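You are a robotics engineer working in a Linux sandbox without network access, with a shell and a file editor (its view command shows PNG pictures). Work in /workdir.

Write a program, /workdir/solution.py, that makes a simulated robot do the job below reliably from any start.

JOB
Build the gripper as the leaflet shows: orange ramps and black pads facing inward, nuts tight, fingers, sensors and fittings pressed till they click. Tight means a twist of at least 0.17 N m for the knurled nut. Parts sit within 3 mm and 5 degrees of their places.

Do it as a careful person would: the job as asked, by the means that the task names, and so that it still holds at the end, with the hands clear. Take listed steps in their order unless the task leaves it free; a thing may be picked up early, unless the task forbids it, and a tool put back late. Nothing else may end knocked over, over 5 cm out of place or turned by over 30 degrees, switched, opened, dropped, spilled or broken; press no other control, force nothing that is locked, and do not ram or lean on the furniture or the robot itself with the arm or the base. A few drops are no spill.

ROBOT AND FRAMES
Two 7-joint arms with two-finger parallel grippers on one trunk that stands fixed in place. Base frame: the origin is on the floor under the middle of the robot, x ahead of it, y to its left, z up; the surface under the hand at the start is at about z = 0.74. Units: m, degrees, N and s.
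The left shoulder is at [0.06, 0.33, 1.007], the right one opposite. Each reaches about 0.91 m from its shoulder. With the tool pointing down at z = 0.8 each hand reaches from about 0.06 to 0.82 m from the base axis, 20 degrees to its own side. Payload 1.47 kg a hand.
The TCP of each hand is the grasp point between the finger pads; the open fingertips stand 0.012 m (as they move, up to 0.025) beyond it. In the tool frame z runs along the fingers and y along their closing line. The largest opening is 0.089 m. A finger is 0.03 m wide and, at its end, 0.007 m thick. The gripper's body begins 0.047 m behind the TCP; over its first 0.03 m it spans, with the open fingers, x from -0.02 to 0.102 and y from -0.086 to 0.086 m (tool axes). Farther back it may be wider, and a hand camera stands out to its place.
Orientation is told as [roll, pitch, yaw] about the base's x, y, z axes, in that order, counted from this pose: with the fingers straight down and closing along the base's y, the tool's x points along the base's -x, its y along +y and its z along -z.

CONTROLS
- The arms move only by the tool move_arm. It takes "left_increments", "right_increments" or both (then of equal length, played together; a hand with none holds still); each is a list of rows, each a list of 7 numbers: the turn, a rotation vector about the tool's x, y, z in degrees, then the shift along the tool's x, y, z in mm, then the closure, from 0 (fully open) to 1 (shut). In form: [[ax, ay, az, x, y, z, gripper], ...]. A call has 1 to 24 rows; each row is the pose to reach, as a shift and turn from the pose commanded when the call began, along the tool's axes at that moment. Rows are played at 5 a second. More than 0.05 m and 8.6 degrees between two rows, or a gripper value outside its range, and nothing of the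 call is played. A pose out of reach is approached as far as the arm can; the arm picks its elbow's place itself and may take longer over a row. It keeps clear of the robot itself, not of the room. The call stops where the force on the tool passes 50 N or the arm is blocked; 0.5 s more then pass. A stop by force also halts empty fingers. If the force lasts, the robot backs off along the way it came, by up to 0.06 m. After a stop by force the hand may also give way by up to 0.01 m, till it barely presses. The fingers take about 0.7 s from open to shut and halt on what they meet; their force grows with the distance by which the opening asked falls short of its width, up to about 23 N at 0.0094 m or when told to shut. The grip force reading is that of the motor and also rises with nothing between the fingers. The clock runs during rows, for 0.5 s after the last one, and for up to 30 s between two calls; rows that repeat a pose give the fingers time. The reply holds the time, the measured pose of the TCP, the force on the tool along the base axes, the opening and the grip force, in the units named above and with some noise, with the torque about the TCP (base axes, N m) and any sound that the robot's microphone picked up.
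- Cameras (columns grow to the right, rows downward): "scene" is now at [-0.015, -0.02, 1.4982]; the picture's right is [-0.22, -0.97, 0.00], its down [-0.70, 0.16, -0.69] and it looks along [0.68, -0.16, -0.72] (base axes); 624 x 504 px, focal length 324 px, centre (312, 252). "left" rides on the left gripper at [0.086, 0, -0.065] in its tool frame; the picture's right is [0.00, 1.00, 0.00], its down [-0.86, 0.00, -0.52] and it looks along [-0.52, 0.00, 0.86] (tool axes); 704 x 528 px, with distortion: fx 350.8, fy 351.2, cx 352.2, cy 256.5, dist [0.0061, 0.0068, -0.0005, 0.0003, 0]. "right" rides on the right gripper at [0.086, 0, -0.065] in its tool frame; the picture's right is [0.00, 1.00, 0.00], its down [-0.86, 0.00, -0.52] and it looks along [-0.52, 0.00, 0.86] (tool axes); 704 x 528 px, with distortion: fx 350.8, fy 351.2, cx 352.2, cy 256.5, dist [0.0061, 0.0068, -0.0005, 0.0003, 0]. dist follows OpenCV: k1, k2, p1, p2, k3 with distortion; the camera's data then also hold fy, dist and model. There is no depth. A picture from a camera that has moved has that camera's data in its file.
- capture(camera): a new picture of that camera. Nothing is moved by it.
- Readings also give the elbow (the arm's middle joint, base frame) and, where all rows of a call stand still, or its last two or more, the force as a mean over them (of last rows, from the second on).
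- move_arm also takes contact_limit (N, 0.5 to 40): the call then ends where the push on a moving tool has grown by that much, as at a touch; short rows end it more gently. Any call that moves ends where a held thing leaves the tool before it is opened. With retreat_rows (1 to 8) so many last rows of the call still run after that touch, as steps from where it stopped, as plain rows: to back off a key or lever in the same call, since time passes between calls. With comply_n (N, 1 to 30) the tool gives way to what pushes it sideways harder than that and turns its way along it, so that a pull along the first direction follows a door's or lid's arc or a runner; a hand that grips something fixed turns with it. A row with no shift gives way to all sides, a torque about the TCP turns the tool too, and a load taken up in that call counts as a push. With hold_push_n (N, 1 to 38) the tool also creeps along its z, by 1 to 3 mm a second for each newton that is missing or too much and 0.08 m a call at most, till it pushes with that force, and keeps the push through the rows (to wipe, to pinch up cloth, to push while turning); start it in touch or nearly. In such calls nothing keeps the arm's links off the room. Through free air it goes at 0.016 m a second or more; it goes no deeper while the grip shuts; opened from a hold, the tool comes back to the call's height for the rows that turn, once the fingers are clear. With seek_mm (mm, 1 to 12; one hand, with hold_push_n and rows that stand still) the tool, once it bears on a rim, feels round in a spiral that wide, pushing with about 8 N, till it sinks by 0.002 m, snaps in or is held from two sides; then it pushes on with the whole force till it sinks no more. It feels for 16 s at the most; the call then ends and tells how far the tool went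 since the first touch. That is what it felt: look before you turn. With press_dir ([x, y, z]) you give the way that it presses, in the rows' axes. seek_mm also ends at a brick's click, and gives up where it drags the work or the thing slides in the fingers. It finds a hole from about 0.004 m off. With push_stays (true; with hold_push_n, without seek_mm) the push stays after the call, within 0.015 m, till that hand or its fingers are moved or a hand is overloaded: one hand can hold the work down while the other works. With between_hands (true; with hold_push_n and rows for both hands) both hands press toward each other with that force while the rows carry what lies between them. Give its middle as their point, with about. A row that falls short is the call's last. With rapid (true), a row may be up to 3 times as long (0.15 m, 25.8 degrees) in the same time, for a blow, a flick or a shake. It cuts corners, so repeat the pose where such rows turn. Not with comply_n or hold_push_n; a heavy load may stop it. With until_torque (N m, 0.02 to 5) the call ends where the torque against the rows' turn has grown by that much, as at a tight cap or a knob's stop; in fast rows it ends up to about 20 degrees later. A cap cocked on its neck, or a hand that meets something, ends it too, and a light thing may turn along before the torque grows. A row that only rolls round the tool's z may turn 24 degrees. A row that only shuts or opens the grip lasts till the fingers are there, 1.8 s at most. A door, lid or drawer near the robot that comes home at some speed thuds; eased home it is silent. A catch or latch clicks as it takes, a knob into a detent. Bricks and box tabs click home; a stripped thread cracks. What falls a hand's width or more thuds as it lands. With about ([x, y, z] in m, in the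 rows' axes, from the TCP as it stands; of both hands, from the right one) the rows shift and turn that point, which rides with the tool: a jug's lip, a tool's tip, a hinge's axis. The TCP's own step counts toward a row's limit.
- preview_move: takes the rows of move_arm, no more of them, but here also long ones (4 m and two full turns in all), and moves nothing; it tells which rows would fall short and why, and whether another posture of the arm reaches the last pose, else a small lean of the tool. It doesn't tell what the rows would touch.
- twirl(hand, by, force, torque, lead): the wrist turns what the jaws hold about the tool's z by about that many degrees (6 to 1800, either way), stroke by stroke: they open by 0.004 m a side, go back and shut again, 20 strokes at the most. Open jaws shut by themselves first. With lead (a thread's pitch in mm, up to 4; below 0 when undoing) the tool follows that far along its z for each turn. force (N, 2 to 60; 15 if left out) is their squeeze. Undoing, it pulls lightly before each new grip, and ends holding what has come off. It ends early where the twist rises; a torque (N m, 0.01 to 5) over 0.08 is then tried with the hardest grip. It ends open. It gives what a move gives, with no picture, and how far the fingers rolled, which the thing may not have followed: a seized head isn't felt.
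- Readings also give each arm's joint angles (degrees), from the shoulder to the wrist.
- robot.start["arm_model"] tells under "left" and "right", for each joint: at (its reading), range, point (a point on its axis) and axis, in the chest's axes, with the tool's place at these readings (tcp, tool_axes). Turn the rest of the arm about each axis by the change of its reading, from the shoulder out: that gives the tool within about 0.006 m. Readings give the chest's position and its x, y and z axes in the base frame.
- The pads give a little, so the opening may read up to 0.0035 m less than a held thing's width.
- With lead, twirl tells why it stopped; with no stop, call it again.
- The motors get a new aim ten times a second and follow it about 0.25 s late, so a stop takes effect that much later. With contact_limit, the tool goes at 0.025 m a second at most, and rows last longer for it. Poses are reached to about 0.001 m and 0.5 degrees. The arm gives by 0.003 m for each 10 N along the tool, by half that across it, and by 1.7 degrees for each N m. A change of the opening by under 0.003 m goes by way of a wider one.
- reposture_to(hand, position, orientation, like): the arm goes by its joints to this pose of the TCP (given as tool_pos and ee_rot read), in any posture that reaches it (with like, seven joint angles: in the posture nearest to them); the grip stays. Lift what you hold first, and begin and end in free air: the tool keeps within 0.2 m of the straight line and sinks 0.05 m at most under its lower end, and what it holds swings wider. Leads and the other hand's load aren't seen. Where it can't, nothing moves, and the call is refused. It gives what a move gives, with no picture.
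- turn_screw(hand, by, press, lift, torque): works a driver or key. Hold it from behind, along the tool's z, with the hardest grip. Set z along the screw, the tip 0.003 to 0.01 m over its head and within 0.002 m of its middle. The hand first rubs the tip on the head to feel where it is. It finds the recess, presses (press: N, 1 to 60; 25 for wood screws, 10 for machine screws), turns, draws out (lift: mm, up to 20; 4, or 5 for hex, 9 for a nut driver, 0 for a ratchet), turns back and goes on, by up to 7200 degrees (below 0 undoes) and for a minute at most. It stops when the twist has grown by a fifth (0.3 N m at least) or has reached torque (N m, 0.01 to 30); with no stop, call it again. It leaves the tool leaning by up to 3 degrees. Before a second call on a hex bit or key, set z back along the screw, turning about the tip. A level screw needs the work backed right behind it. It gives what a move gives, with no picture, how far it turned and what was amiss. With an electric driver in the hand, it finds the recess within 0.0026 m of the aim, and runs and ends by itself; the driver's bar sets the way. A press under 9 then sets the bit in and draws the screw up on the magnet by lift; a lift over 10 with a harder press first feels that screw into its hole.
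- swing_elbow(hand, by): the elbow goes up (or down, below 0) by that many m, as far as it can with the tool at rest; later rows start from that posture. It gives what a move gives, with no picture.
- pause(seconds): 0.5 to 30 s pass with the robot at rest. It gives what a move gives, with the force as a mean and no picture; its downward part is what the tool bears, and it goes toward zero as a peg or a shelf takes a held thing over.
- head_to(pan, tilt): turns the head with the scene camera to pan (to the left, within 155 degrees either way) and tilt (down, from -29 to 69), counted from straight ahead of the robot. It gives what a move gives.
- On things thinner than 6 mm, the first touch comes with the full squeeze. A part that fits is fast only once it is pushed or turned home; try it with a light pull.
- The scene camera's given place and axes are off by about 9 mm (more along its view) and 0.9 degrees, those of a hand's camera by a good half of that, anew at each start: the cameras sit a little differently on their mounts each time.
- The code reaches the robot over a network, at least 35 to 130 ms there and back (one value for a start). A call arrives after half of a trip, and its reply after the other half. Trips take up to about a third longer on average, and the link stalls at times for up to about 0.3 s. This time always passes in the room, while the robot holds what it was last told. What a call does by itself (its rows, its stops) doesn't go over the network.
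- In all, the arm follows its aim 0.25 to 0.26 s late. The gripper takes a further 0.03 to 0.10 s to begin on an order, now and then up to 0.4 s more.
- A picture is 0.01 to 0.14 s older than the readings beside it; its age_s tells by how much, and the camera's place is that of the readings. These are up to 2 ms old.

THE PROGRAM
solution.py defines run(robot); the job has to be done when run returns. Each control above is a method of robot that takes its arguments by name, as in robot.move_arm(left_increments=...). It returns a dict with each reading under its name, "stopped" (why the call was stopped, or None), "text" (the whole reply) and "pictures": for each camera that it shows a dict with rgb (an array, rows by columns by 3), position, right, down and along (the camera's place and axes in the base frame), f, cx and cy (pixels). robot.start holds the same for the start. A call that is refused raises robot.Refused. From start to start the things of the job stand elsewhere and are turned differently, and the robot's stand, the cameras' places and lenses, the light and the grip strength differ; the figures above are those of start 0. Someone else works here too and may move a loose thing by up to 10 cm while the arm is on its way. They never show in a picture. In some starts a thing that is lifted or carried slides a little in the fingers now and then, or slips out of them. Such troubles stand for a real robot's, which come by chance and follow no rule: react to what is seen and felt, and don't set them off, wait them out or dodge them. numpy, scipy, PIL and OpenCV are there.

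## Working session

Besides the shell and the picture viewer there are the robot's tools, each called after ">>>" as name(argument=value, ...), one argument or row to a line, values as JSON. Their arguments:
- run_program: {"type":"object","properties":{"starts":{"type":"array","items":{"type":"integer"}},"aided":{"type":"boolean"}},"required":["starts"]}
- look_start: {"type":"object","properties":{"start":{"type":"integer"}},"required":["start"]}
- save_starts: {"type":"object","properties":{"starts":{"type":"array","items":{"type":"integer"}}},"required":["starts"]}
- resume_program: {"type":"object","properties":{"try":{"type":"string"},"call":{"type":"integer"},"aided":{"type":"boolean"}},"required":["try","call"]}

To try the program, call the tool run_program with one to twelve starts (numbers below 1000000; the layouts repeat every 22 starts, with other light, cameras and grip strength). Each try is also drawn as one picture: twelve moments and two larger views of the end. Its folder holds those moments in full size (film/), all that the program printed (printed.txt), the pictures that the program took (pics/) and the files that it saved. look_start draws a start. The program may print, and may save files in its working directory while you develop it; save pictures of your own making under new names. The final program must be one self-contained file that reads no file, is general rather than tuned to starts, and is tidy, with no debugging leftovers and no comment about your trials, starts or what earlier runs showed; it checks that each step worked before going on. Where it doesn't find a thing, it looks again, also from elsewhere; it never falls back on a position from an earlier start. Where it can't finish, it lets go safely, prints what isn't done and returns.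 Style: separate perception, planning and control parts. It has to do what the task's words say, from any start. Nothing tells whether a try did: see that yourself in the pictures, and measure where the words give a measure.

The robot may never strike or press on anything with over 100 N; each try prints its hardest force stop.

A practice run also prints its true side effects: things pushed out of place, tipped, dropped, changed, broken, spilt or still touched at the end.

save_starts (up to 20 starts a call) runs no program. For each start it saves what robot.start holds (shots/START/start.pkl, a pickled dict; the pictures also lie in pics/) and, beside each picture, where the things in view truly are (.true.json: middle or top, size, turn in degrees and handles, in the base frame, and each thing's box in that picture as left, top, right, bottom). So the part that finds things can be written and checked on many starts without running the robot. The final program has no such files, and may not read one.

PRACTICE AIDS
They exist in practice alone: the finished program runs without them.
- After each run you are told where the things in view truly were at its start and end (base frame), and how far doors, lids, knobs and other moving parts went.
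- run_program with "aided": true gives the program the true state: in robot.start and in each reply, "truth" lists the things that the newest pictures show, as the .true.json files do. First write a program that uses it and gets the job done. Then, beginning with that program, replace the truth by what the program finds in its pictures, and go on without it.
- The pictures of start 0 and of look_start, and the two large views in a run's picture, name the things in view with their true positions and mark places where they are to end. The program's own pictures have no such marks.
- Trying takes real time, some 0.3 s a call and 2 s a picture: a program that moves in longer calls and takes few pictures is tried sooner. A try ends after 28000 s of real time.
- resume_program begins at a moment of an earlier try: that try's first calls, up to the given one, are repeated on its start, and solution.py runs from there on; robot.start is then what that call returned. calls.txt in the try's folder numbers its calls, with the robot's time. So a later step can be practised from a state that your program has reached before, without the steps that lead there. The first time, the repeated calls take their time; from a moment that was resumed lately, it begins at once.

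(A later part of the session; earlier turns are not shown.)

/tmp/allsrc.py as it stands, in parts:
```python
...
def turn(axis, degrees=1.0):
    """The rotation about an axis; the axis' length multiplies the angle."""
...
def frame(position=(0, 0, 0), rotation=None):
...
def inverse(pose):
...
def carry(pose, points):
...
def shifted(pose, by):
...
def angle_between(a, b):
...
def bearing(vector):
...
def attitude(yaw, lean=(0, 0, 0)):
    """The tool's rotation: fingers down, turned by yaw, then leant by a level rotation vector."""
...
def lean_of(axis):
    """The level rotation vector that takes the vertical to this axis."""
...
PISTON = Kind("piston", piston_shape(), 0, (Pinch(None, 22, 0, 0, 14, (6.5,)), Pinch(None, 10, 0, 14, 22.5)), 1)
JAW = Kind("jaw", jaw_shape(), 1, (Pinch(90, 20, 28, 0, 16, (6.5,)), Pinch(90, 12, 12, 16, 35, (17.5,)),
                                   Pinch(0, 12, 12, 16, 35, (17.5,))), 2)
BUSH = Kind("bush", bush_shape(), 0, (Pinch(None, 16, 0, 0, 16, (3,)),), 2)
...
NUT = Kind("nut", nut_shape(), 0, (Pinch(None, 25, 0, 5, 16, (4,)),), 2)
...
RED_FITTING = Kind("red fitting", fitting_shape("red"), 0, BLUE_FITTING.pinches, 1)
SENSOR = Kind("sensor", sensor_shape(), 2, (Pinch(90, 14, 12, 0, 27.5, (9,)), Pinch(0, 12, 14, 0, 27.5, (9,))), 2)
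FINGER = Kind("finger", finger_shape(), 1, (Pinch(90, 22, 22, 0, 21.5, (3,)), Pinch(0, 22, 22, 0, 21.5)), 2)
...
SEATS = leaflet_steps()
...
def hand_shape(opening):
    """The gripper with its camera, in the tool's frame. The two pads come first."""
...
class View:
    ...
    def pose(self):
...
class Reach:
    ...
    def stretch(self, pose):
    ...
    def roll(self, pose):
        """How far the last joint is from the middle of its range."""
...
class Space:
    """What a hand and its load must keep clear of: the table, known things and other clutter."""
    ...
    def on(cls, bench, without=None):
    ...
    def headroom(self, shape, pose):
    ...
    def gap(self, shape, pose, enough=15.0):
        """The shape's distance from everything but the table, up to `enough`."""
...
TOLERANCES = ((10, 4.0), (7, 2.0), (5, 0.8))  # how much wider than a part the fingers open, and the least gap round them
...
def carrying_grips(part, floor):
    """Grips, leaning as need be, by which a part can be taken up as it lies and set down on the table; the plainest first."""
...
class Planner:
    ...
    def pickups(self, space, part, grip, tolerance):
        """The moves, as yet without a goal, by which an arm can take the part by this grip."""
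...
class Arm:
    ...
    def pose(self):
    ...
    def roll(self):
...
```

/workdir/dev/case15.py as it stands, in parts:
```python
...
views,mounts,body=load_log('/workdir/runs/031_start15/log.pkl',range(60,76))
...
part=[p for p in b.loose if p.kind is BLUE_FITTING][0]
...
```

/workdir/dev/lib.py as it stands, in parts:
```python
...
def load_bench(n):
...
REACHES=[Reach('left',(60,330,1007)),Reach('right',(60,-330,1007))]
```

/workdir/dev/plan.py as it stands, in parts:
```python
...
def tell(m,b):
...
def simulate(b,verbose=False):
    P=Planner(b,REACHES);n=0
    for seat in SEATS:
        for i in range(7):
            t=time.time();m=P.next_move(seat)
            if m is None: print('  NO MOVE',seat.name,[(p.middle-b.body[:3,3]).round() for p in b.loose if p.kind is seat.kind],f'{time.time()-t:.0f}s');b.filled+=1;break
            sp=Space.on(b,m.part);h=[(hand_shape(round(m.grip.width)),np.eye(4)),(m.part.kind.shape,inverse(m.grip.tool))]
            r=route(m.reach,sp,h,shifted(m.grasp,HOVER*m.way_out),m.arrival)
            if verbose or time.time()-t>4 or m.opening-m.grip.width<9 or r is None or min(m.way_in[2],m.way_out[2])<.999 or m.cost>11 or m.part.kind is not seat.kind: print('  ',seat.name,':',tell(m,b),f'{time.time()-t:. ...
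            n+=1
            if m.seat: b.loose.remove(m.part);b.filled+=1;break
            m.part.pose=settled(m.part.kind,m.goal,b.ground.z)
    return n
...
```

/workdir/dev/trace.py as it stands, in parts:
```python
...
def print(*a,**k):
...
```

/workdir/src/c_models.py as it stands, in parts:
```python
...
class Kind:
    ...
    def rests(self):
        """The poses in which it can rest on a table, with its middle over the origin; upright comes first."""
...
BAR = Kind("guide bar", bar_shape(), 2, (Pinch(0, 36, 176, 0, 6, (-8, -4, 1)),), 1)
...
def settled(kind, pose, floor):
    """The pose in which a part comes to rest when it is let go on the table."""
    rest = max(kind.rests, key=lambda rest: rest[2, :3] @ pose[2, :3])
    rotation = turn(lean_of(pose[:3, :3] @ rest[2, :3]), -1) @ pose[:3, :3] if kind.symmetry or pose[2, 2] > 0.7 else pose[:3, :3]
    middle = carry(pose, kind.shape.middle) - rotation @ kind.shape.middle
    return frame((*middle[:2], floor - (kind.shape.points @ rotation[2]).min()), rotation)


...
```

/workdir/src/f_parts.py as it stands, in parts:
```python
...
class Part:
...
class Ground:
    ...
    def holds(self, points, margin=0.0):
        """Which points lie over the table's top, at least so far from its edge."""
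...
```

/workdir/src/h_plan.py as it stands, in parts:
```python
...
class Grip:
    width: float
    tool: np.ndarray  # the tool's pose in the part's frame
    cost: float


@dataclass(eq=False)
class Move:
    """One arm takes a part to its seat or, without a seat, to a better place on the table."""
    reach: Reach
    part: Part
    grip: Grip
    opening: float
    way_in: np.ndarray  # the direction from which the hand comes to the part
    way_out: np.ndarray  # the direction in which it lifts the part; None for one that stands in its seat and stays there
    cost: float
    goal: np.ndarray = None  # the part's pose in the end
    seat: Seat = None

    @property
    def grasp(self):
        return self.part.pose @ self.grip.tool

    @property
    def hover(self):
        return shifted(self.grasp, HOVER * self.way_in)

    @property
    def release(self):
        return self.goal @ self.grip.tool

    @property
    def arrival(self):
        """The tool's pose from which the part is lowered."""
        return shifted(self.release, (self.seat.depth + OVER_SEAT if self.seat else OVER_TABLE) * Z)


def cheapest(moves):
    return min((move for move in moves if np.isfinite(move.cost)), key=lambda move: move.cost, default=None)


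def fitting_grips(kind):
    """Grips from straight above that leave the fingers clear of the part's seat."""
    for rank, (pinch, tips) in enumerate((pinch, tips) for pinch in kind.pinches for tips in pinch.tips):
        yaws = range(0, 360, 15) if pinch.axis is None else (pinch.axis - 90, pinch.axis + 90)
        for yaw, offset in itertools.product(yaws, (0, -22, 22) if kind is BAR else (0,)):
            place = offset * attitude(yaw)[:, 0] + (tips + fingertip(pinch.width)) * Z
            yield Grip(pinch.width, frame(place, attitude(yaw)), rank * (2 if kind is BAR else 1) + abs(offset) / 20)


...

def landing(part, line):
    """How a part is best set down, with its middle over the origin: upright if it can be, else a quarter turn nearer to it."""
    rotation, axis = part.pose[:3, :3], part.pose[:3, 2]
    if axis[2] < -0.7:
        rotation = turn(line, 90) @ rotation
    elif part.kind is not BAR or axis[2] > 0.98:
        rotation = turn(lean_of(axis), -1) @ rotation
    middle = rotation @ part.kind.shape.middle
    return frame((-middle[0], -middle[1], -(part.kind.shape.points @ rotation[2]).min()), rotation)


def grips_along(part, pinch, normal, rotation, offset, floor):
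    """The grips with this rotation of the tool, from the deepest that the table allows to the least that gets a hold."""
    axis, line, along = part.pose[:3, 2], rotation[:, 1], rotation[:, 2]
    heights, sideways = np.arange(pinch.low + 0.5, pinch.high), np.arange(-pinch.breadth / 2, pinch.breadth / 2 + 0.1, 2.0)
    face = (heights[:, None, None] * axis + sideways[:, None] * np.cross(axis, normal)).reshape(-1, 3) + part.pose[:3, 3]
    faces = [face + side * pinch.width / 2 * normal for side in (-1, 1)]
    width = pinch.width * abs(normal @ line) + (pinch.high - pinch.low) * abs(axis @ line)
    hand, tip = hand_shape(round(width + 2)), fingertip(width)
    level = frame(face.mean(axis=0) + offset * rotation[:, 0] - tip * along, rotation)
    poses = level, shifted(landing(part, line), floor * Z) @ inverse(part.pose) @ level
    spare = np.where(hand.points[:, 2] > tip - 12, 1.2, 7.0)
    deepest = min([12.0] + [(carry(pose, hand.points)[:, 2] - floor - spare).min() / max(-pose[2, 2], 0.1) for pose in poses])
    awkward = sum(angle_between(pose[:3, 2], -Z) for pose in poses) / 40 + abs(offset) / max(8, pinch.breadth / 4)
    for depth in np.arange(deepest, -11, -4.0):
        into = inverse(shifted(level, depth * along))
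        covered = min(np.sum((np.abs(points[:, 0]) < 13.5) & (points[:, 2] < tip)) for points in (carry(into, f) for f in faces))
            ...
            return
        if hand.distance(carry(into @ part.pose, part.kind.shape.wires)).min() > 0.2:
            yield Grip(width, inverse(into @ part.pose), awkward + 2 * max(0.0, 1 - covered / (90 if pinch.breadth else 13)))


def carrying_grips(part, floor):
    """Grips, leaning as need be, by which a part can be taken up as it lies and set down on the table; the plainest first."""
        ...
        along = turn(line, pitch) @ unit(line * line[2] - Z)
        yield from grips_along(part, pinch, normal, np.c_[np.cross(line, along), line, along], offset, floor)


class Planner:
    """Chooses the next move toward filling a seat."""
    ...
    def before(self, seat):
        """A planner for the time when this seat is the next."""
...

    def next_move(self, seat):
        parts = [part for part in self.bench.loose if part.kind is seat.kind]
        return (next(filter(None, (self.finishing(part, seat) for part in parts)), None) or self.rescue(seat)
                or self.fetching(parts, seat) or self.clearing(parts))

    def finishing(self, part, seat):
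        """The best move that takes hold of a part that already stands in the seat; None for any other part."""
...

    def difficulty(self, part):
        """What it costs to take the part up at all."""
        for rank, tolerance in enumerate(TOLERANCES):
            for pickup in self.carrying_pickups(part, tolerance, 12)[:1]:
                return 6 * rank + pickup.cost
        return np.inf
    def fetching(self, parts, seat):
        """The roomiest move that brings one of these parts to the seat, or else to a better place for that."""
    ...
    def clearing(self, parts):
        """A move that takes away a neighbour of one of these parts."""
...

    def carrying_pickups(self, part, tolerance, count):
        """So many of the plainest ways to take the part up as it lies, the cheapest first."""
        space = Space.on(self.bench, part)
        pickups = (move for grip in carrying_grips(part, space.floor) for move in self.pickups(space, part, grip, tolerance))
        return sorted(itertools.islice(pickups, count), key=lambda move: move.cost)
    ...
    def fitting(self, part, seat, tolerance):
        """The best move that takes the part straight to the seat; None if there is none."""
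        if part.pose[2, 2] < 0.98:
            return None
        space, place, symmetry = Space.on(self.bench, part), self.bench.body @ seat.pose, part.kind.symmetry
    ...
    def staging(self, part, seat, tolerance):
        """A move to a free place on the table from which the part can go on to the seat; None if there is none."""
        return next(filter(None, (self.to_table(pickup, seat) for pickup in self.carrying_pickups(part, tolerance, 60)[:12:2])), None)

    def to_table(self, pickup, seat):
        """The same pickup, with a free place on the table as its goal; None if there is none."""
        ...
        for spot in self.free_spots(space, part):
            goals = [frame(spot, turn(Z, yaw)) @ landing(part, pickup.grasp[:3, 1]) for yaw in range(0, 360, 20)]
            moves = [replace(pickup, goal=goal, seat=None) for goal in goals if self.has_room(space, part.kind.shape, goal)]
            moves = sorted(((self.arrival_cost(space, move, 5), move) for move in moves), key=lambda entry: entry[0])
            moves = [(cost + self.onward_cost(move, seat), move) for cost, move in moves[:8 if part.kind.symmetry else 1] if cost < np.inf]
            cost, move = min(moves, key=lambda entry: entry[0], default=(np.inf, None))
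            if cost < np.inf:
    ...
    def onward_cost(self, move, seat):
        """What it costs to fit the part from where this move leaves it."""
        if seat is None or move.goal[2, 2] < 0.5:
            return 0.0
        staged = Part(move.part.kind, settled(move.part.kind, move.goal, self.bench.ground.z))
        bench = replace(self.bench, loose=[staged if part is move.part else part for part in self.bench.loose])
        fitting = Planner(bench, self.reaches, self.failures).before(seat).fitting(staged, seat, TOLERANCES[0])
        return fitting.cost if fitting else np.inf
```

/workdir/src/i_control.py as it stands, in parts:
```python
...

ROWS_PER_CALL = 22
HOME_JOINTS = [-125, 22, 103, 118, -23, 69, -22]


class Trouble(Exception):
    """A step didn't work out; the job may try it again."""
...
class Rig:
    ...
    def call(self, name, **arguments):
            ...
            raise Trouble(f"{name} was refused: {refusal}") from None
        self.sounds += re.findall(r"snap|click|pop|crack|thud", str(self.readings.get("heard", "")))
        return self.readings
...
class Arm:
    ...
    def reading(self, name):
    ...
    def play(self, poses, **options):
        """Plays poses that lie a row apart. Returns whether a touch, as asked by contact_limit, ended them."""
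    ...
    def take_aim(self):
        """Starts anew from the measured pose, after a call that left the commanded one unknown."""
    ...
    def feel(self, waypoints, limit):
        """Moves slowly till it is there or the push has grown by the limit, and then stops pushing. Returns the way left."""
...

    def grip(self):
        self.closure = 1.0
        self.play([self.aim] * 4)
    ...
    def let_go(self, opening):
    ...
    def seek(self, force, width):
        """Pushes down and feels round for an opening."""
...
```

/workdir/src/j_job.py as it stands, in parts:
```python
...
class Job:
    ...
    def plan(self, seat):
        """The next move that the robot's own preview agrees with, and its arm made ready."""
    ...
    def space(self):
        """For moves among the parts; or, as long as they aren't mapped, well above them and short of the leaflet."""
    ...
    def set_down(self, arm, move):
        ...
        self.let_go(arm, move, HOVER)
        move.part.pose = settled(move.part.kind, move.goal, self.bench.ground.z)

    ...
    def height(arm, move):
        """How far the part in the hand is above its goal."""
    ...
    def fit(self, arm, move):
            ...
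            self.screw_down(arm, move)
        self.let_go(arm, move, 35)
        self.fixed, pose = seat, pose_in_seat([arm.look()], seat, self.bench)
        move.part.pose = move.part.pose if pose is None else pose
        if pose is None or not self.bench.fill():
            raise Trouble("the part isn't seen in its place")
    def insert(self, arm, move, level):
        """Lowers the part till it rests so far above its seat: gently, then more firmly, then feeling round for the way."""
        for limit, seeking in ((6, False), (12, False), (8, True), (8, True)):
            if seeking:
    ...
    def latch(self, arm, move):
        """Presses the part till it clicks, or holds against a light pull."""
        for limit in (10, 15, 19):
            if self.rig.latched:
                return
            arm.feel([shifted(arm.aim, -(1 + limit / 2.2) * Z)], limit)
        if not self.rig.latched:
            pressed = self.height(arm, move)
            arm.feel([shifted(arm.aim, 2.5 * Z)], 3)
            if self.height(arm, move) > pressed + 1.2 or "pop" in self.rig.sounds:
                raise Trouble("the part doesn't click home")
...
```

View /tmp/show.png

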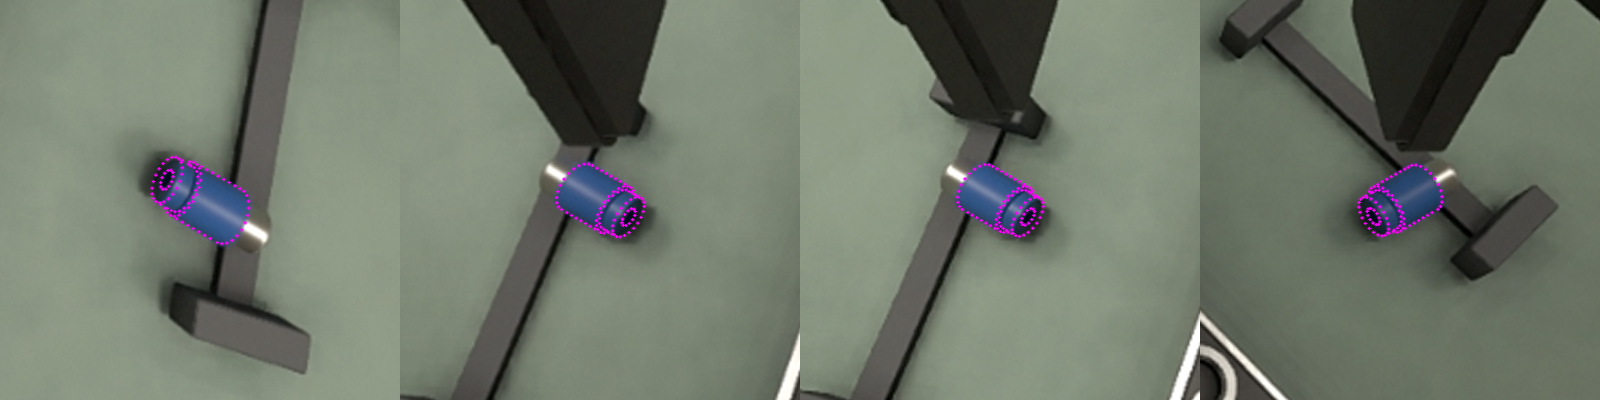

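```bash
cd /workdir && grep -n -B3 -A6 -i "reach" runs/031_start14/trace.txt | cut -c1-330 | head -50; echo ......; grep -n -B12 -A3 "click home" runs/031_start16/trace.txt | cut -c1-200; echo ......; grep -h -B2 "leaves\|left the" runs/029_*/trace.txt runs/031_*/trace.txt | cut -c1-260 | head -40
```

```text
81- 412.1    locate #50  d[0.01 0.09] a0.1 like 0.89 edge 0.83 j[-100  -31  143  110    7   32  -46]
82- 418.3    grip 36.5 g27.9 F[0.5 0.8 0.6]
83- 418.3    imprint #51 shift[-0.58  0.    0.  ] weight 69 self 0.98
84: 426.5      l move_arm {} rel.goal [ 1.02 -4.66 37.27] F[-0.8 -1.5 -0.2] w0.0 g22.4 stopped in row 15 (left hand): the held thing left the tool {'left hand out of reach, approached as far as the arm can': 'row 14 (row 14: joint 3, 7 at its end (1 is at the shoulder); short by 0.005 m and 2.0 degrees)'}
85- 426.5 >>> guide bar: the left hand was held up: stopped in row 15 (left hand): the held thing left the tool; the commanded pose is now the measured one
86- 437.6      l reposture_to {} F[ 0.3 -0.2 -0.6] w12.3 g0.0  
87- 471.1      l reposture_to {} F[ 0.2 -0.2 -0.8] w89.0 g0.1  
88- 496.3    seated #67 guide bar n7 None
89- 496.3 MAP 16 views (to #67) body [679.99  10.05 739.83] -0.02: 9/9 []
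90- 496.3 MOVE guide bar: left guide bar at [-121.11  104.29    3.  ] up1.00 w36/46 lean0 u0 way st467/626 roll49/-40 -> seat
......
144- 974.6 MOVE left sensor: left sensor at [ 22.58 171.36  14.  ] up1.00 w14/24 lean0 u0 way st567/570 roll62/57 -> seat
145- 981.9      r reposture_to {} F[ 0.7 -0.5 -0.3] w25.5 g0.1  
146- 985.7    locate #87  d[-0.29 -0.01] a0.7 like 0.95 edge 1.00 j[ -8  50  46  78 -37  67  58]
147- 992.4    grip 14.2 g27.6 F[ 0.6 -0.3 -0.4]
148- 992.4    imprint #88 shift[-0.23 -0.   -0.  ] weight 30 self 0.97
149- 999.5    held #89 sensor  0.0 best 0.82 at0 0.82 other 0.34
150-1001.1      l move_arm {'contact_limit': 4} rel.goal [ 0.12 -0.   10.9 ] F[-0.4  0.5  0.3] w14.2 g27.5  
151-1002.7      l move_arm {'contact_limit': 6} rel.goal [ 0.02 -0.2   1.1 ] F[-0.2  0.6  2.3] w14.2 g27.9 stopped in row 5 (left hand): TOUCH 
152-1003.8      l move_arm {'contact_limit': 10} rel.goal [ 0.02 -0.3   1.  ] F[-0.3  0.5  1.8] w14.2 g27.8 stopped in row 3 (left hand): TOUCH 
153-1005.2      l move_arm {'contact_limit': 15} rel.goal [ 0.02 -0.6   0.4 ] F[-6.7  4.3 12.5] w14.2 g28.4  
154-1007.8      l move_arm {'contact_limit': 19} rel.goal [-0.08 -0.6   0.5 ] F[-0.3 -0.6  0.4] w14.2 g27.8 stopped in row 5 (left hand): TOUCH 
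155-1009.0      l move_arm {'contact_limit': 3} rel.goal [ 0.22 -0.5   2.  ] F[-2.1  0.8 -1.7] w14.2 g28.6  
156:1009.0 >>> left sensor: the part doesn't click home
157-1010.9      l move_arm {'contact_limit': 15} rel.goal [ 0.92 -0.4  20.4 ] F[1.  0.9 0. ] w14.2 g28.2  
158-1014.4    held #90 sensor SLID 1.25 best 0.81 at0 0.34 other 0.28
159-1017.2      l move_arm {'contact_limit': 3} rel.goal [ 0.39 -0.18  1.55] F[ 0.4 -0.8  0.3] w14.2 g28.1 stopped in row 11 (left hand): TOUCH 
......
 342.3    grip 35.9 g27.8 F[-0.3  0.5  0.6]
 342.3    imprint #49 shift[-0.29  0.   -0.  ] weight 80 self 1.00
 347.0      l move_arm {'contact_limit': 10} rel.goal [-158.32  -20.58   11.64] F[0.5 0.4 0.2] w0.2 g22.0 stopped in row 19 (left hand): the held thing left the tool 
 347.0 >>> guide bar: the left hand was held up: stopped in row 19 (left hand): the held thing left the tool; the commanded pose is now the measured one
--
 475.6    grip 36.0 g28.0 F[-0.8 -0.1 -0.4]
 475.6    imprint #70 shift[-0.41 -0.    0.  ] weight 80 self 1.00
 481.7      l move_arm {} rel.goal [-137.22  -98.11   34.4 ] F[2.5 2.8 0.3] w0.1 g22.6 stopped in row 5 (left hand): the held thing left the tool {'heard': 'thud'}
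 481.7 >>> guide bar: the left hand was held up: stopped in row 5 (left hand): the held thing left the tool; the commanded pose is now the measured one
--
 675.3    grip 36.2 g27.6 F[0.4 1.  0.9]
 675.3    imprint #105 shift[-0.02 -0.    0.  ] weight 81 self 1.00
 678.7      l move_arm {'contact_limit': 10} rel.goal [-163.72 -171.25  -20.7 ] F[-0.6  0.6 -0.3] w0.0 g20.2 stopped in row 14 (left hand): the held thing left the tool 
 678.7 >>> guide bar: the left hand was held up: stopped in row 14 (left hand): the held thing left the tool; the commanded pose is now the measured one
--
1160.3    grip 21.9 g28.5 F[0.  0.7 0.1]
1160.3    imprint #110 shift[0. 0. 0.] weight 32 self 0.83
1167.4      l move_arm {} rel.goal [-23.89  20.04  56.6 ] F[ 0.  -0.8  0.4] w0.4 g22.7 stopped in row 10 (left hand): the held thing left the tool 
1167.4 >>> right finger: the left hand was held up: stopped in row 10 (left hand): the held thing left the tool; the commanded pose is now the measured one
--
 418.3    grip 36.5 g27.9 F[0.5 0.8 0.6]
 418.3    imprint #51 shift[-0.58  0.    0.  ] weight 69 self 0.98
 426.5      l move_arm {} rel.goal [ 1.02 -4.66 37.27] F[-0.8 -1.5 -0.2] w0.0 g22.4 stopped in row 15 (left hand): the held thing left the tool {'left hand out of reach, approached as far as the arm can': 'row 14 (row 14: joint 3, 7 at its end (1 is at the sho
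 426.5 >>> guide bar: the left hand was held up: stopped in row 15 (left hand): the held thing left the tool; the commanded pose is now the measured one
--
1197.6    grip 22.1 g28.1 F[ 0.2  0.4 -0.2]
1197.6    imprint #120 shift[0. 0. 0.] weight 25 self 0.71
1205.1      r move_arm {} rel.goal [ 61.74 -79.84  27.6 ] F[0.5 1.4 0.5] w0.1 g22.7 stopped in row 12 (right hand): the held thing left the tool {'heard': 'thud'}
1205.1 >>> left finger: the right hand was held up: stopped in row 12 (right hand): the held thing left the tool; the commanded pose is now the measured one
--
 154.2    grip 11.9 g27.9 F[-0.1 -0.2  0.5]
 154.2    imprint #28 shift[0.06 0.   0.  ] weight 51 self 0.93
 158.8      r move_arm {'contact_limit': 10} rel.goal [ -15.09 -266.62   13.2 ] F[-0.9  0.   0.7] w0.0 g22.3 stopped in row 19 (right hand): the held thing left the tool 
 158.8 >>> right jaw: the right hand was held up: stopped in row 19 (right hand): the held thing left the tool; the commanded pose is now the measured one
--
 276.0    grip 15.7 g28.4 F[0.6 1.  0.3]
 276.0    imprint #50 shift[ 0.32 -0.   -0.  ] weight 25 self 0.98
 280.0      r move_arm {'contact_limit': 10} rel.goal [101.63 -79.48  60.2 ] F[-0.6 -0.7  0.3] w0.0 g21.2 stopped in row 18 (right hand): the held thing left the tool 
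 280.0 >>> left bush: the right hand was held up: stopped in row 18 (right hand): the held thing left the tool; the commanded pose is now the measured one
```

```bash
cd /workdir && cp -r src /tmp/src_031 && python - <<'EOF'
import re
def sub(path, old, new):
    s=open(path).read(); assert s.count(old)==1,(path,old,s.count(old)); open(path,'w').write(s.replace(old,new))
sub('src/i_control.py','''    def grip(self):
        self.closure = 1.0''','''    def ease(self):
        """Stops pulling at a part that has snapped in just as the hand gave way."""
        pull = -self.reading("ft_force")[2]
        if pull > 2:
            self.play([shifted(self.aim, -GIVE * pull * Z)] * 3)
            self.take_aim()

    def grip(self):
        self.closure = 1.0''')
sub('src/i_control.py','''ROWS_PER_CALL = 22
''','''ROWS_PER_CALL = 22
GIVE = 0.3  # mm for each N along the tool
''')
sub('src/i_control.py','''    @property
    def latched(self):
        """Whether the last latch that was heard took hold."""
        return [sound for sound in self.sounds if sound in ("snap", "click", "pop")][-1:] in (["snap"], ["click"])
''','''    @property
    def latched(self):
        """Whether the last latch that was heard took hold; None if none was heard."""
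        return self.sounds[-1] != "pop" if self.sounds else None
''')
sub('src/i_control.py','r"snap|click|pop|crack|thud"','r"snap|click|pop"')
sub('src/j_job.py','''        self.let_go(arm, move, 35)
        self.fixed, pose''','''        self.let_go(arm, move, 35)
        if self.rig.latched is False:
            raise Trouble("the part has come loose again")
        self.fixed, pose''')
sub('src/j_job.py','''gently, then more firmly, then feeling round for the way."""
        for limit, seeking in ((6, False), (12, False), (8, True), (8, True)):''','''gently, feeling round for the way, and more firmly."""
        for limit, seeking in ((6, False), (8, True), (12, False), (8, True)):''')
sub('src/j_job.py','''        for limit in (10, 15, 19):
            if self.rig.latched:
                return
            arm.feel([shifted(arm.aim, -(1 + limit / 2.2) * Z)], limit)
        if not self.rig.latched:
            pressed = self.height(arm, move)
            arm.feel([shifted(arm.aim, 2.5 * Z)], 3)
            if self.height(arm, move) > pressed + 1.2 or "pop" in self.rig.sounds:''','''        for force in (11, 15, 19):
            arm.ease()
            if self.rig.latched:
                return
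            arm.seek(force, 2)
        if not self.rig.latched:
            pressed = self.height(arm, move)
            arm.feel([shifted(arm.aim, 2.5 * Z)], 3)
            if self.height(arm, move) > pressed + 1.2 or self.rig.latched is False:''')
sub('src/h_plan.py','''                or self.fetching(parts, seat) or self.clearing(parts))
''','''                or self.fetching(parts, seat) or self.clearing(parts)
                or self.bolder(8).fetching(parts, seat) or self.bolder(40).fetching(parts, seat))
''')
sub('src/h_plan.py','''    def next_move(self, seat):''','''    def bolder(self, by):
        """A planner that takes the clutter to be so much lower than mapped: pictures only tell how high it may be."""
        return Planner(replace(self.bench, clutter=self.bench.clutter - by * Z), self.reaches, self.failures)

    def next_move(self, seat):''')
EOF
cat >> dev/case15.py <<'EOF'
import time
exec(open('/workdir/dev/plan.py').read().split("exec(open('/workdir/dev/lib.py').read())")[1].split('def simulate')[0])
t=time.time();m=Planner(b,REACHES).next_move(SEATS[8]);print(m and tell(m,b),time.time()-t, m and carry(m.grasp,hand_shape(16).solids[0].points)[:,2].min()-body[2,3])
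EOF
python dev/case15.py | tail -1; grep -n "100[0-9]\.[0-9] s" runs/031_start16/calls.txt
```

```text
None 0.587132453918457 None
350:350 1001.1 s move_arm
351:351 1002.7 s move_arm
352:352 1003.8 s move_arm
353:353 1005.2 s move_arm
354:354 1006.3 s move_arm
355:355 1007.8 s move_arm
356:356 1009.0 s move_arm
```

```bash
cd /workdir && cat >> dev/case15.py <<'EOF'
P=Planner(b,REACHES).bolder(40);sp=Space.on(P.bench,part)
gs=list(carrying_grips(part,sp.floor));print(len(gs))
for g in gs[:40]:
    T=part.pose@g.tool;wide=hand_shape(round(g.width+5))
    print(round(angle_between(T[:3,2],-Z)),(T[:3,2]).round(2),[ (round(r.stretch(T)),round(r.roll(T))) for r in REACHES],round(sp.headroom(wide,T),1),round(sp.gap(wide,T),1),len(P.pickups(sp,part,g,TOLERANCES[2])))
EOF
python dev/case15.py | tail -42
```

```text
[[ -0.     0.22   0.98 480.15]
 [  0.     0.98  -0.22 -63.96]
 [ -1.    -0.    -0.   747.32]
 [  0.     0.     0.     1.  ]] [-137.2    23.42    7.9 ]
310
-4.0 164 [-25.3  -68.42] [-0.3  31.58]
1.0 94 [-25.3  -68.42] [-0.3  31.58]
6.0 45 [-25.3  -68.42] [-0.3  31.58]
12.0 7 [-7.8  24.08] [-0.3  26.58]
None 0.6233131885528564 None
3
30 [-0.49  0.11 -0.87] [(642, 47), (544, 58)] 1.2 -21.7 0
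60 [-0.84  0.19 -0.5 ] [(757, -136), (649, -127)] 1.2 -5.4 0
60 [-0.84  0.19 -0.5 ] [(753, -135), (645, -126)] 4.7 -1.0 0
```

```bash
cd /workdir && cat > dev/edit.py <<'EOF'
def sub(path, old, new):
    path='/workdir/src/'+path
    s=open(path).read(); assert s.count(old)==1,(path,old,s.count(old)); open(path,'w').write(s.replace(old,new))
EOF
python - <<'EOF'
exec(open('/workdir/dev/edit.py').read())
sub('c_models.py','''    rest = max(kind.rests, key=lambda rest: rest[2, :3] @ pose[2, :3])
    rotation = turn(lean_of(pose[:3, :3] @ rest[2, :3]), -1) @ pose[:3, :3] if kind.symmetry or pose[2, 2] > 0.7 else pose[:3, :3]
''','''    spins = range(0, 360, 360 // kind.symmetry) if kind.symmetry else [bearing(-pose[2, :3])]
    up = max((pose[:3, :3] @ turn(Z, spin) @ rest[2, :3] for rest in kind.rests for spin in spins), key=lambda way: way[2])
    rotation = turn(lean_of(up), -1) @ pose[:3, :3]
''')
sub('h_plan.py','''    tool: np.ndarray  # the tool's pose in the part's frame
    cost: float
''','''    tool: np.ndarray  # the tool's pose in the part's frame
    landing: np.ndarray  # a pose, over the origin, in which the part can be set down with this grip
    cost: float
''')
sub('h_plan.py','''frame(place, attitude(yaw)), rank''','''frame(place, attitude(yaw)), kind.rests[0], rank''')
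sub('h_plan.py','''def landing(part, line):
    """How a part is best set down, with its middle over the origin: upright if it can be, else a quarter turn nearer to it."""
    rotation, axis = part.pose[:3, :3], part.pose[:3, 2]
    if axis[2] < -0.7:
        rotation = turn(line, 90) @ rotation
    elif part.kind is not BAR or axis[2] > 0.98:
        rotation = turn(lean_of(axis), -1) @ rotation
    middle = rotation @ part.kind.shape.middle
    return frame((-middle[0], -middle[1], -(part.kind.shape.points @ rotation[2]).min()), rotation)


def grips_along(part, pinch, normal, rotation, offset, floor):''','''def landing_for(part, line, righting):
    """How a part is set down over the origin: as it lies; or, when righting it, upright or a quarter turn nearer to that."""
    rotation, axis = part.pose[:3, :3], part.pose[:3, 2]
    if righting:
        rotation = (turn(line, 90) if axis[2] < -0.7 else turn(lean_of(axis), -1)) @ rotation
    return settled(part.kind, frame(-rotation @ part.kind.shape.middle, rotation), 0)


def grips_along(part, pinch, normal, rotation, offset, landing, floor):''')
sub('h_plan.py','''shifted(landing(part, line), floor * Z)''','''shifted(landing, floor * Z)''')
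sub('h_plan.py','''inverse(into @ part.pose), awkward''','''inverse(into @ part.pose), landing, awkward''')
sub('h_plan.py','''def carrying_grips(part, floor):''','''def carrying_grips(part, floor, righting):''')
sub('h_plan.py','''        yield from grips_along(part, pinch, normal, np.c_[np.cross(line, along), line, along], offset, floor)''',
'''        rotation = np.c_[np.cross(line, along), line, along]
        yield from grips_along(part, pinch, normal, rotation, offset, landing_for(part, line, righting), floor)''')
sub('h_plan.py','''    def difficulty(self, part):
        """What it costs to take the part up at all."""
        for rank, tolerance in enumerate(TOLERANCES):
            for pickup in self.carrying_pickups(part, tolerance, 12)[:1]:''','''    def difficulty(self, part, righting=False):
        """What it costs to take the part up at all."""
        for rank, tolerance in enumerate(TOLERANCES):
            for pickup in self.carrying_pickups(part, tolerance, righting, 12)[:1]:''')
sub('h_plan.py','''    def carrying_pickups(self, part, tolerance, count):''','''    def carrying_pickups(self, part, tolerance, righting, count):''')
sub('h_plan.py','''        pickups = (move for grip in carrying_grips(part, space.floor) for move in self.pickups(space, part, grip, tolerance))''',
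'''        grips = carrying_grips(part, space.floor, righting)
        pickups = (move for grip in grips for move in self.pickups(space, part, grip, tolerance))''')
sub('h_plan.py','''        return next(filter(None, (self.to_table(pickup, seat) for pickup in self.carrying_pickups(part, tolerance, 60)[:12:2])), None)
''','''        aims = (False,) if part.upright else (True, False)
        pickups = (pickup for righting in aims for pickup in self.carrying_pickups(part, tolerance, righting, 60)[:12:2])
        return first(self.to_table(pickup, seat) for pickup in pickups)
''')
sub('h_plan.py','''@ landing(part, pickup.grasp[:3, 1]) for yaw''','''@ pickup.grip.landing for yaw''')
sub('h_plan.py','''            moves = [(cost + self.onward_cost(move, seat), move) for cost, move in moves[:8 if part.kind.symmetry else 1] if cost < np.inf]
''','''            count = 8 if part.kind.symmetry or pickup.grip.landing[2, 2] < 0.98 else 1
            moves = [(cost + self.onward_cost(move, seat), move) for cost, move in moves[:count] if cost < np.inf]
''')
sub('h_plan.py','''        """What it costs to fit the part from where this move leaves it."""
        if seat is None or move.goal[2, 2] < 0.5:
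            return 0.0
        staged = Part(move.part.kind, settled(move.part.kind, move.goal, self.bench.ground.z))
        bench = replace(self.bench, loose=[staged if part is move.part else part for part in self.bench.loose])
        fitting = Planner(bench, self.reaches, self.failures).before(seat).fitting(staged, seat, TOLERANCES[0])
        return fitting.cost if fitting else np.inf''','''        """What it costs to fit the part, or else to right it, from where this move leaves it."""
        if seat is None:
            return 0.0
        staged = Part(move.part.kind, move.goal)
        bench = replace(self.bench, loose=[staged if part is move.part else part for part in self.bench.loose])
        planner = Planner(bench, self.reaches, self.failures).before(seat)
        if not staged.upright:
            return planner.difficulty(staged, righting=True)
        fitting = planner.fitting(staged, seat, TOLERANCES[0])
        return fitting.cost if fitting else np.inf''')
sub('h_plan.py','''        if part.pose[2, 2] < 0.98:
            return None''','''        if not part.upright:
            return None''')
sub('f_parts.py','''    @property
    def thing(self):''','''    @property
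    def upright(self):
        return self.pose[2, 2] > 0.98

    @property
    def thing(self):''')
sub('h_plan.py','''def cheapest(moves):''','''def first(moves):
    return next(filter(None, moves), None)


def cheapest(moves):''')
sub('j_job.py','''        move.part.pose = settled(move.part.kind, move.goal, self.bench.ground.z)''','''        move.part.pose = move.goal''')
s=open('/workdir/src/h_plan.py').read()
import re
s,n=re.subn(r'next\(filter\(None, \((.*?)\)\), None\)',r'first(\1)',s);print(n)
open('/workdir/src/h_plan.py','w').write(s)
EOF
grep -n "first\b" src/*.py; cat > dev/lying.py <<'EOF'
# every kind in every rest, thrown at random places near the body
exec(open('/workdir/dev/plan.py').read().split('def simulate')[0])
rng=np.random.default_rng(int(sys.argv[1]))
for seat in [SEATS[i] for i in (0,2,4,5,7,9,11,13)]:
  for r,rest in enumerate(seat.kind.rests):
    if r==0: continue
    b=load_bench(int(rng.choice([int(f.split('_')[-1][:-4]) for f in glob.glob('/workdir/dev/scene_*.pkl')])))
    b.filled=SEATS.index(seat);keep=[]
    for s in SEATS[b.filled+1:]:
        p=[p for p in b.loose if p.kind is s.kind and p not in keep];keep+=p[:1]
    b.loose=keep;sp=Space.on(b)
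    while True:
        pose=frame(b.body[:3,3]+(rng.uniform(-150,90),rng.uniform(-170,170),0),turn(Z,rng.uniform(0,360)))@rest
        if sp.gap(seat.kind.shape,pose)>1 and b.ground.holds(carry(pose,seat.kind.shape.points),10).all(): break
    part=Part(seat.kind,pose);b.loose.append(part);P=Planner(b,REACHES);t=time.time();out=[]
    for i in range(7):
        m=P.next_move(seat)
        if m is None: out.append('NO MOVE');break
        out.append('seat' if m.seat else f"{'' if m.part is part else m.part.kind.name} lean{angle_between(m.grasp[:3,2],-Z):.0f}/{angle_between(m.release[:3,2],-Z):.0f}+{m.opening-m.grip.width:.0f} up{m.goal[2,2]:.1f}")
        if m.seat: break
        m.part.pose=m.goal
    print(seat.kind.name,r,(carry(pose,seat.kind.shape.middle)-b.body[:3,3]).round(),f'{time.time()-t:.0f}s',' | '.join(out),flush=True)
EOF
(timeout 550 python dev/lying.py 1 > /tmp/l1.txt 2>&1 & timeout 550 python dev/lying.py 2 > /tmp/l2.txt 2>&1; wait); cat /tmp/l1.txt; echo; cat /tmp/l2.txt
```

```text
4
src/c_models.py:85:    tips: tuple = ()  # the heights of the fingertips at which the part can be fitted, the best first
src/c_models.py:98:        """The poses in which it can rest on a table, with its middle over the origin; upright comes first."""
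src/c_models.py:131:    depth: float  # the part first meets its counterpart this far above the seat
src/c_models.py:176:    """The gripper with its camera, in the tool's frame. The two pads come first."""
src/g_space.py:118:    """Tool poses that look at a point, the best first: along a bearing, slanting from the vertical by about so much."""
src/h_plan.py:50:def first(moves):
src/h_plan.py:111:    """Grips, leaning as need be, by which a part can be taken up as it lies and set down on the table; the plainest first."""
src/h_plan.py:150:        return (first(self.finishing(part, seat) for part in parts) or self.rescue(seat)
src/h_plan.py:170:                    move = first(self.staging(part, last, tolerance) for tolerance in TOLERANCES)
src/h_plan.py:186:                    or first(self.staging(part, seat, tolerance) for part in parts))
src/h_plan.py:195:        return first(self.staging(other, None, tolerance) for tolerance in TOLERANCES for other in neighbours)
src/h_plan.py:229:        """So many of the plainest ways to take the part up as it lies, the cheapest first."""
src/h_plan.py:260:        """Roomy places on the table, the handiest first."""
src/h_plan.py:278:        return first(self.to_table(pickup, seat) for pickup in pickups)
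src/i_control.py:109:        for first in range(0, len(poses), ROWS_PER_CALL):
src/i_control.py:110:            batch, began = poses[first:first + ROWS_PER_CALL], self.aim
src/i_control.py:201:        """The number of the first of these poses that the arm would fall short of; None if it reaches them all."""
src/j_job.py:106:            first = shifted(arm.aim, min(rise, 40) * Z)
src/j_job.py:107:            inward = min(max(arm.reach.stretch(first) - 570, 0), 50) * unit((arm.reach.shoulder - first[:3, 3]) * (1, 1, 0))
src/j_job.py:109:                arm.go([first, shifted(arm.aim, rise * Z + inward)])
src/j_job.py:165:        """Maps the bench; the first time, it also finds the body and where the cameras really sit."""
piston 1 [  78. -121.   11.] 9s  lean0/0+10 up0.0 |  lean20/70+10 up1.0 | seat
piston 2 [-118.  -33.   11.] 19s  lean30/60+10 up-0.0 |  lean20/70+10 up1.0 | seat
jaw 1 [ 85. 157.  17.] 28s nut lean20/20+10 up1.0 | NO MOVE
jaw 2 [83.  5. 17.] 17s  lean20/20+10 up0.0 |  lean30/60+10 up1.0 | seat
jaw 3 [-114.  109.   10.] 33s nut lean10/10+7 up1.0 |  lean40/40+10 up0.0 |  lean20/70+10 up1.0 | seat
jaw 4 [  39. -105.   10.] 4s NO MOVE
jaw 5 [-130.  121.   18.] 7s  lean30/60+10 up-0.0 |  lean20/70+10 up1.0 | seat
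bush 1 [ 60. -10.   8.] 2s NO MOVE
bush 2 [ 5. 75.  8.] 38s NO MOVE
guide bar 1 [ 43. 158.  18.] 6s NO MOVE
guide bar 2 [ 65. -26.  88.] 7s NO MOVE

piston 1 [-78. 107.  11.] 7s  lean0/0+10 up0.0 |  lean20/70+10 up1.0 | seat
piston 2 [-6. 78. 11.] 113s nut lean20/20+10 up1.0 | NO MOVE
jaw 1 [-114.  -23.   17.] 9s  lean0/0+10 up0.0 |  lean50/40+10 up1.0 | seat
jaw 2 [ 13. 119.  17.] 14s guide bar lean1/0+7 up1.0 |  lean20/70+10 up1.0 | seat
jaw 3 [-45. 133.  10.] 9s  lean20/20+10 up0.0 |  lean20/70+10 up1.0 | seat
jaw 4 [-126. -157.   10.] 31s nut lean10/10+7 up1.0 |  lean50/40+10 up1.0 | seat
jaw 5 [84. 31. 18.] 14s  lean40/50+10 up-0.0 |  lean50/40+10 up1.0 | seat
```

```bash
cd /workdir && cat > dev/grips.py <<'EOF'
exec(open('/workdir/dev/lib.py').read())
import time
for k in (PISTON,JAW,BUSH,BAR,NUT,RED_FITTING,SENSOR,FINGER):
  for r,rest in enumerate(k.rests):
    for righting in (True,False):
        t=time.time();part=Part(k,rest);gs=list(carrying_grips(part,0,righting))
        def d(g):
            T=part.pose@g.tool;L=g.landing@g.tool
            return f"{angle_between(T[:3,2],-Z):.0f}/{angle_between(L[:3,2],-Z):.0f}{'^' if T[2,0]>0 else 'v'}w{g.width:.0f}c{g.cost:.1f}"
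        print(k.name,r,f'up{rest[2,2]:.2f}','R' if righting else '-',len(gs),f'{time.time()-t:.1f}s',[d(g) for g in sorted(gs,key=lambda g:g.cost)[:7]] if r else '')
EOF
python dev/grips.py
```

```text
piston 0 up1.00 R 1392 3.8s 
piston 0 up1.00 - 1392 2.9s 
piston 1 up0.00 R 1 0.1s ['20/70vw10c4.5']
piston 1 up0.00 - 196 0.2s ['0/0vw22c0.0', '0/0vw22c0.0', '0/0vw22c0.0', '0/0vw22c0.0', '0/0vw22c0.0', '0/0vw22c0.0', '10/10vw22c0.5']
piston 2 up-1.00 R 72 1.4s ['30/60vw22c3.0', '30/60vw22c3.0', '30/60vw22c3.0', '30/60vw22c3.0', '30/60vw22c3.0', '30/60vw22c3.0', '30/60vw22c3.0']
piston 2 up-1.00 - 3864 2.9s ['0/0vw22c0.0', '0/0vw22c0.0', '0/0vw22c0.0', '0/0vw22c0.0', '0/0vw22c0.0', '0/0vw22c0.0', '0/0vw22c0.0']
jaw 0 up1.00 R 1212 0.9s 
jaw 0 up1.00 - 1212 0.6s 
jaw 1 up0.00 R 60 0.2s ['60/30^w20c2.2', '50/40^w12c2.6', '60/30^w20c2.8', '60/30^w12c2.8', '40/50vw20c2.9', '30/60vw20c3.0', '20/70vw12c3.0']
jaw 1 up0.00 - 1075 0.5s ['0/0vw20c0.0', '0/0vw20c0.0', '0/0vw20c0.0', '0/0vw20c0.0', '0/0vw20c0.0', '0/0vw20c0.0', '0/0vw20c0.0']
jaw 2 up0.00 R 36 0.3s ['60/30^w20c2.2', '60/30^w12c2.5', '60/30^w20c2.8', '50/40^w12c2.8', '30/60vw20c3.0', '30/60vw12c3.0', '40/50vw20c3.0']
jaw 2 up0.00 - 912 0.6s ['0/0vw20c0.0', '0/0vw20c0.0', '0/0vw20c0.0', '0/0vw20c0.0', '0/0vw20c0.0', '0/0vw20c0.0', '0/0vw20c0.0']
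jaw 3 up0.00 R 14 0.1s ['20/70vw12c3.2', '50/40^w12c3.2', '60/30^w12c3.7', '50/40^w12c3.8', '30/60vw12c3.8', '20/70vw12c4.0', '60/30^w12c4.3']
jaw 3 up0.00 - 115 0.4s ['0/0vw12c0.8', '0/0vw12c0.8', '0/0vw12c0.8', '0/0vw12c0.8', '0/0vw12c1.2', '0/0vw12c1.2', '0/0vw12c1.5']
jaw 4 up0.00 R 14 0.2s ['20/70vw12c3.2', '50/40^w12c3.2', '60/30^w12c3.7', '50/40^w12c3.8', '30/60vw12c3.8', '20/70vw12c4.0', '60/30^w12c4.3']
jaw 4 up0.00 - 115 0.3s ['0/0vw12c0.8', '0/0vw12c0.8', '0/0vw12c0.8', '0/0vw12c0.8', '0/0vw12c1.2', '0/0vw12c1.2', '0/0vw12c1.5']
jaw 5 up-1.00 R 128 0.5s ['30/60vw20c2.2', '30/60vw20c2.2', '30/60vw20c2.2', '30/60vw20c2.2', '30/60vw20c2.2', '40/50vw20c2.2', '40/50vw20c2.2']
jaw 5 up-1.00 - 936 0.9s ['0/0vw20c0.0', '0/0vw20c0.0', '0/0vw20c0.0', '0/0vw20c0.0', '0/0vw20c0.0', '0/0vw20c0.0', '0/0vw20c0.0']
bush 0 up1.00 R 1920 1.4s 
bush 0 up1.00 - 1920 1.7s 
bush 1 up0.00 R 0 0.1s []
bush 1 up0.00 - 118 0.1s ['0/0vw16c0.0', '0/0vw16c0.0', '0/0vw16c0.0', '0/0vw16c0.0', '10/10vw16c0.5', '10/10^w16c0.5', '10/10vw16c0.5']
bush 2 up-1.00 R 0 0.7s []
bush 2 up-1.00 - 1920 1.2s ['0/0vw16c0.0', '0/0vw16c0.0', '0/0vw16c0.0', '0/0vw16c0.0', '0/0vw16c0.0', '0/0^w16c0.0', '0/0vw16c0.0']
guide bar 0 up1.00 R 30 0.0s 
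guide bar 0 up1.00 - 30 0.0s 
guide bar 1 up0.00 R 0 0.0s []
guide bar 1 up0.00 - 0 0.0s []
guide bar 2 up0.00 R 0 0.0s []
guide bar 2 up0.00 - 0 0.0s []
guide bar 3 up-1.00 R 18 0.0s ['0/90vw36c2.8', '0/90vw36c2.8', '0/90vw36c3.3', '0/90vw36c3.3', '0/90vw36c3.3', '0/90vw36c3.3', '15/75vw36c3.6']
guide bar 3 up-1.00 - 30 0.0s ['0/0vw36c0.6', '0/0vw36c0.6', '0/0vw36c1.1', '0/0vw36c1.1', '0/0vw36c1.1', '0/0vw36c1.1', '0/0vw36c1.5']
nut 0 up1.00 R 2040 1.0s 
nut 0 up1.00 - 2040 0.9s 
nut 1 up0.00 R 1 0.0s ['30/60vw25c3.5']
nut 1 up0.00 - 206 0.1s ['0/0vw25c0.3', '0/0vw25c0.3', '0/0vw25c0.3', '0/0vw25c0.3', '0/0vw25c0.3', '0/0vw25c0.3', '10/10vw25c0.8']
nut 2 up-1.00 R 0 0.4s []
nut 2 up-1.00 - 816 0.6s ['0/0vw25c0.5', '0/0vw25c0.5', '0/0vw25c0.5', '0/0vw25c0.5', '0/0vw25c0.5', '0/0^w25c0.5', '0/0vw25c0.5']
red fitting 0 up1.00 R 3576 1.5s 
red fitting 0 up1.00 - 3576 1.4s 
red fitting 1 up0.00 R 3 0.0s ['30/60vw16c3.2', '60/30^w16c3.9', '60/30^w16c4.5']
red fitting 1 up0.00 - 116 0.1s ['0/0vw16c0.0', '0/0vw16c0.0', '0/0vw16c0.0', '0/0vw16c0.0', '10/10vw16c0.5', '10/10^w16c0.5', '10/10vw16c0.5']
red fitting 2 up-1.00 R 24 0.4s ['30/60vw16c3.9', '30/60vw16c3.9', '30/60vw16c3.9', '30/60vw16c3.9', '30/60vw16c3.9', '30/60vw16c3.9', '30/60vw16c3.9']
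red fitting 2 up-1.00 - 2592 1.2s ['0/0vw16c0.0', '0/0vw16c0.0', '0/0vw16c0.0', '0/0vw16c0.0', '0/0vw16c0.0', '0/0vw16c0.0', '0/0vw16c0.0']
sensor 0 up1.00 R 1386 0.4s 
sensor 0 up1.00 - 1386 0.4s 
sensor 1 up0.00 R 8 0.1s ['30/60vw14c2.7', '30/60vw14c3.6', '60/30^w14c3.9', '30/60vw14c4.3', '60/30^w14c4.4', '60/30^w14c4.6', '60/30^w14c5.0']
sensor 1 up0.00 - 266 0.1s ['0/0vw14c0.0', '0/0vw14c0.0', '0/0vw14c0.0', '0/0vw14c0.0', '10/10vw14c0.5', '10/10^w14c0.5', '10/10vw14c0.5']
sensor 2 up0.00 R 11 0.1s ['30/60vw12c2.2', '30/60vw12c3.2', '60/30^w12c3.4', '50/40^w12c3.4', '30/60vw12c3.9', '60/30^w12c4.1', '60/30^w12c4.3']
sensor 2 up0.00 - 366 0.1s ['0/0vw12c0.0', '0/0vw12c0.0', '0/0vw12c0.0', '0/0vw12c0.0', '0/0vw12c0.2', '0/0vw12c0.2', '10/10vw12c0.5']
sensor 3 up-1.00 R 20 0.1s ['30/60vw12c3.4', '30/60vw12c3.4', '40/50vw12c3.4', '40/50vw12c3.4', '30/60vw14c3.9', '30/60vw14c3.9', '30/60vw12c4.1']
sensor 3 up-1.00 - 1442 0.4s ['0/0vw14c0.0', '0/0vw14c0.0', '0/0vw14c0.0', '0/0vw14c0.0', '0/0vw14c0.0', '0/0vw14c0.0', '0/0vw14c0.0']
finger 0 up1.00 R 590 0.5s 
finger 0 up1.00 - 590 0.4s 
finger 1 up0.06 R 31 0.1s ['50/36^w22c2.2', '60/26^w22c2.2', '30/56vw22c2.5', '50/36^w22c2.6', '30/56vw22c2.9', '60/26^w22c2.9', '60/26^w22c3.2']
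finger 1 up0.06 - 667 0.2s ['0/0vw22c0.0', '0/0vw22c0.0', '0/0vw22c0.0', '0/0vw22c0.0', '0/0^w22c0.0', '0/0^w22c0.0', '0/0^w22c0.0']
finger 2 up-0.40 R 0 0.1s []
finger 2 up-0.40 - 767 0.3s ['0/0vw22c0.0', '0/0vw22c0.0', '0/0vw22c0.0', '0/0vw22c0.0', '0/0^w22c0.0', '0/0^w22c0.0', '0/0^w22c0.0']
finger 3 up-0.07 R 2 0.1s ['30/64vw22c3.5', '60/34^w22c4.7']
finger 3 up-0.07 - 492 0.2s ['0/0^w22c0.0', '0/0^w22c0.0', '0/0^w22c0.0', '0/0^w22c0.0', '0/0vw22c0.0', '0/0vw22c0.0', '0/0vw22c0.0']
finger 4 up-0.07 R 2 0.1s ['30/64vw22c3.5', '60/34^w22c4.7']
finger 4 up-0.07 - 492 0.2s ['0/0vw22c0.0', '0/0vw22c0.0', '0/0vw22c0.0', '0/0vw22c0.0', '0/0^w22c0.0', '0/0^w22c0.0', '0/0^w22c0.0']
finger 5 up-0.40 R 0 0.1s []
finger 5 up-0.40 - 767 0.3s ['0/0vw22c0.0', '0/0vw22c0.0', '0/0vw22c0.0', '0/0vw22c0.0', '0/0^w22c0.0', '0/0^w22c0.0', '0/0^w22c0.0']
```

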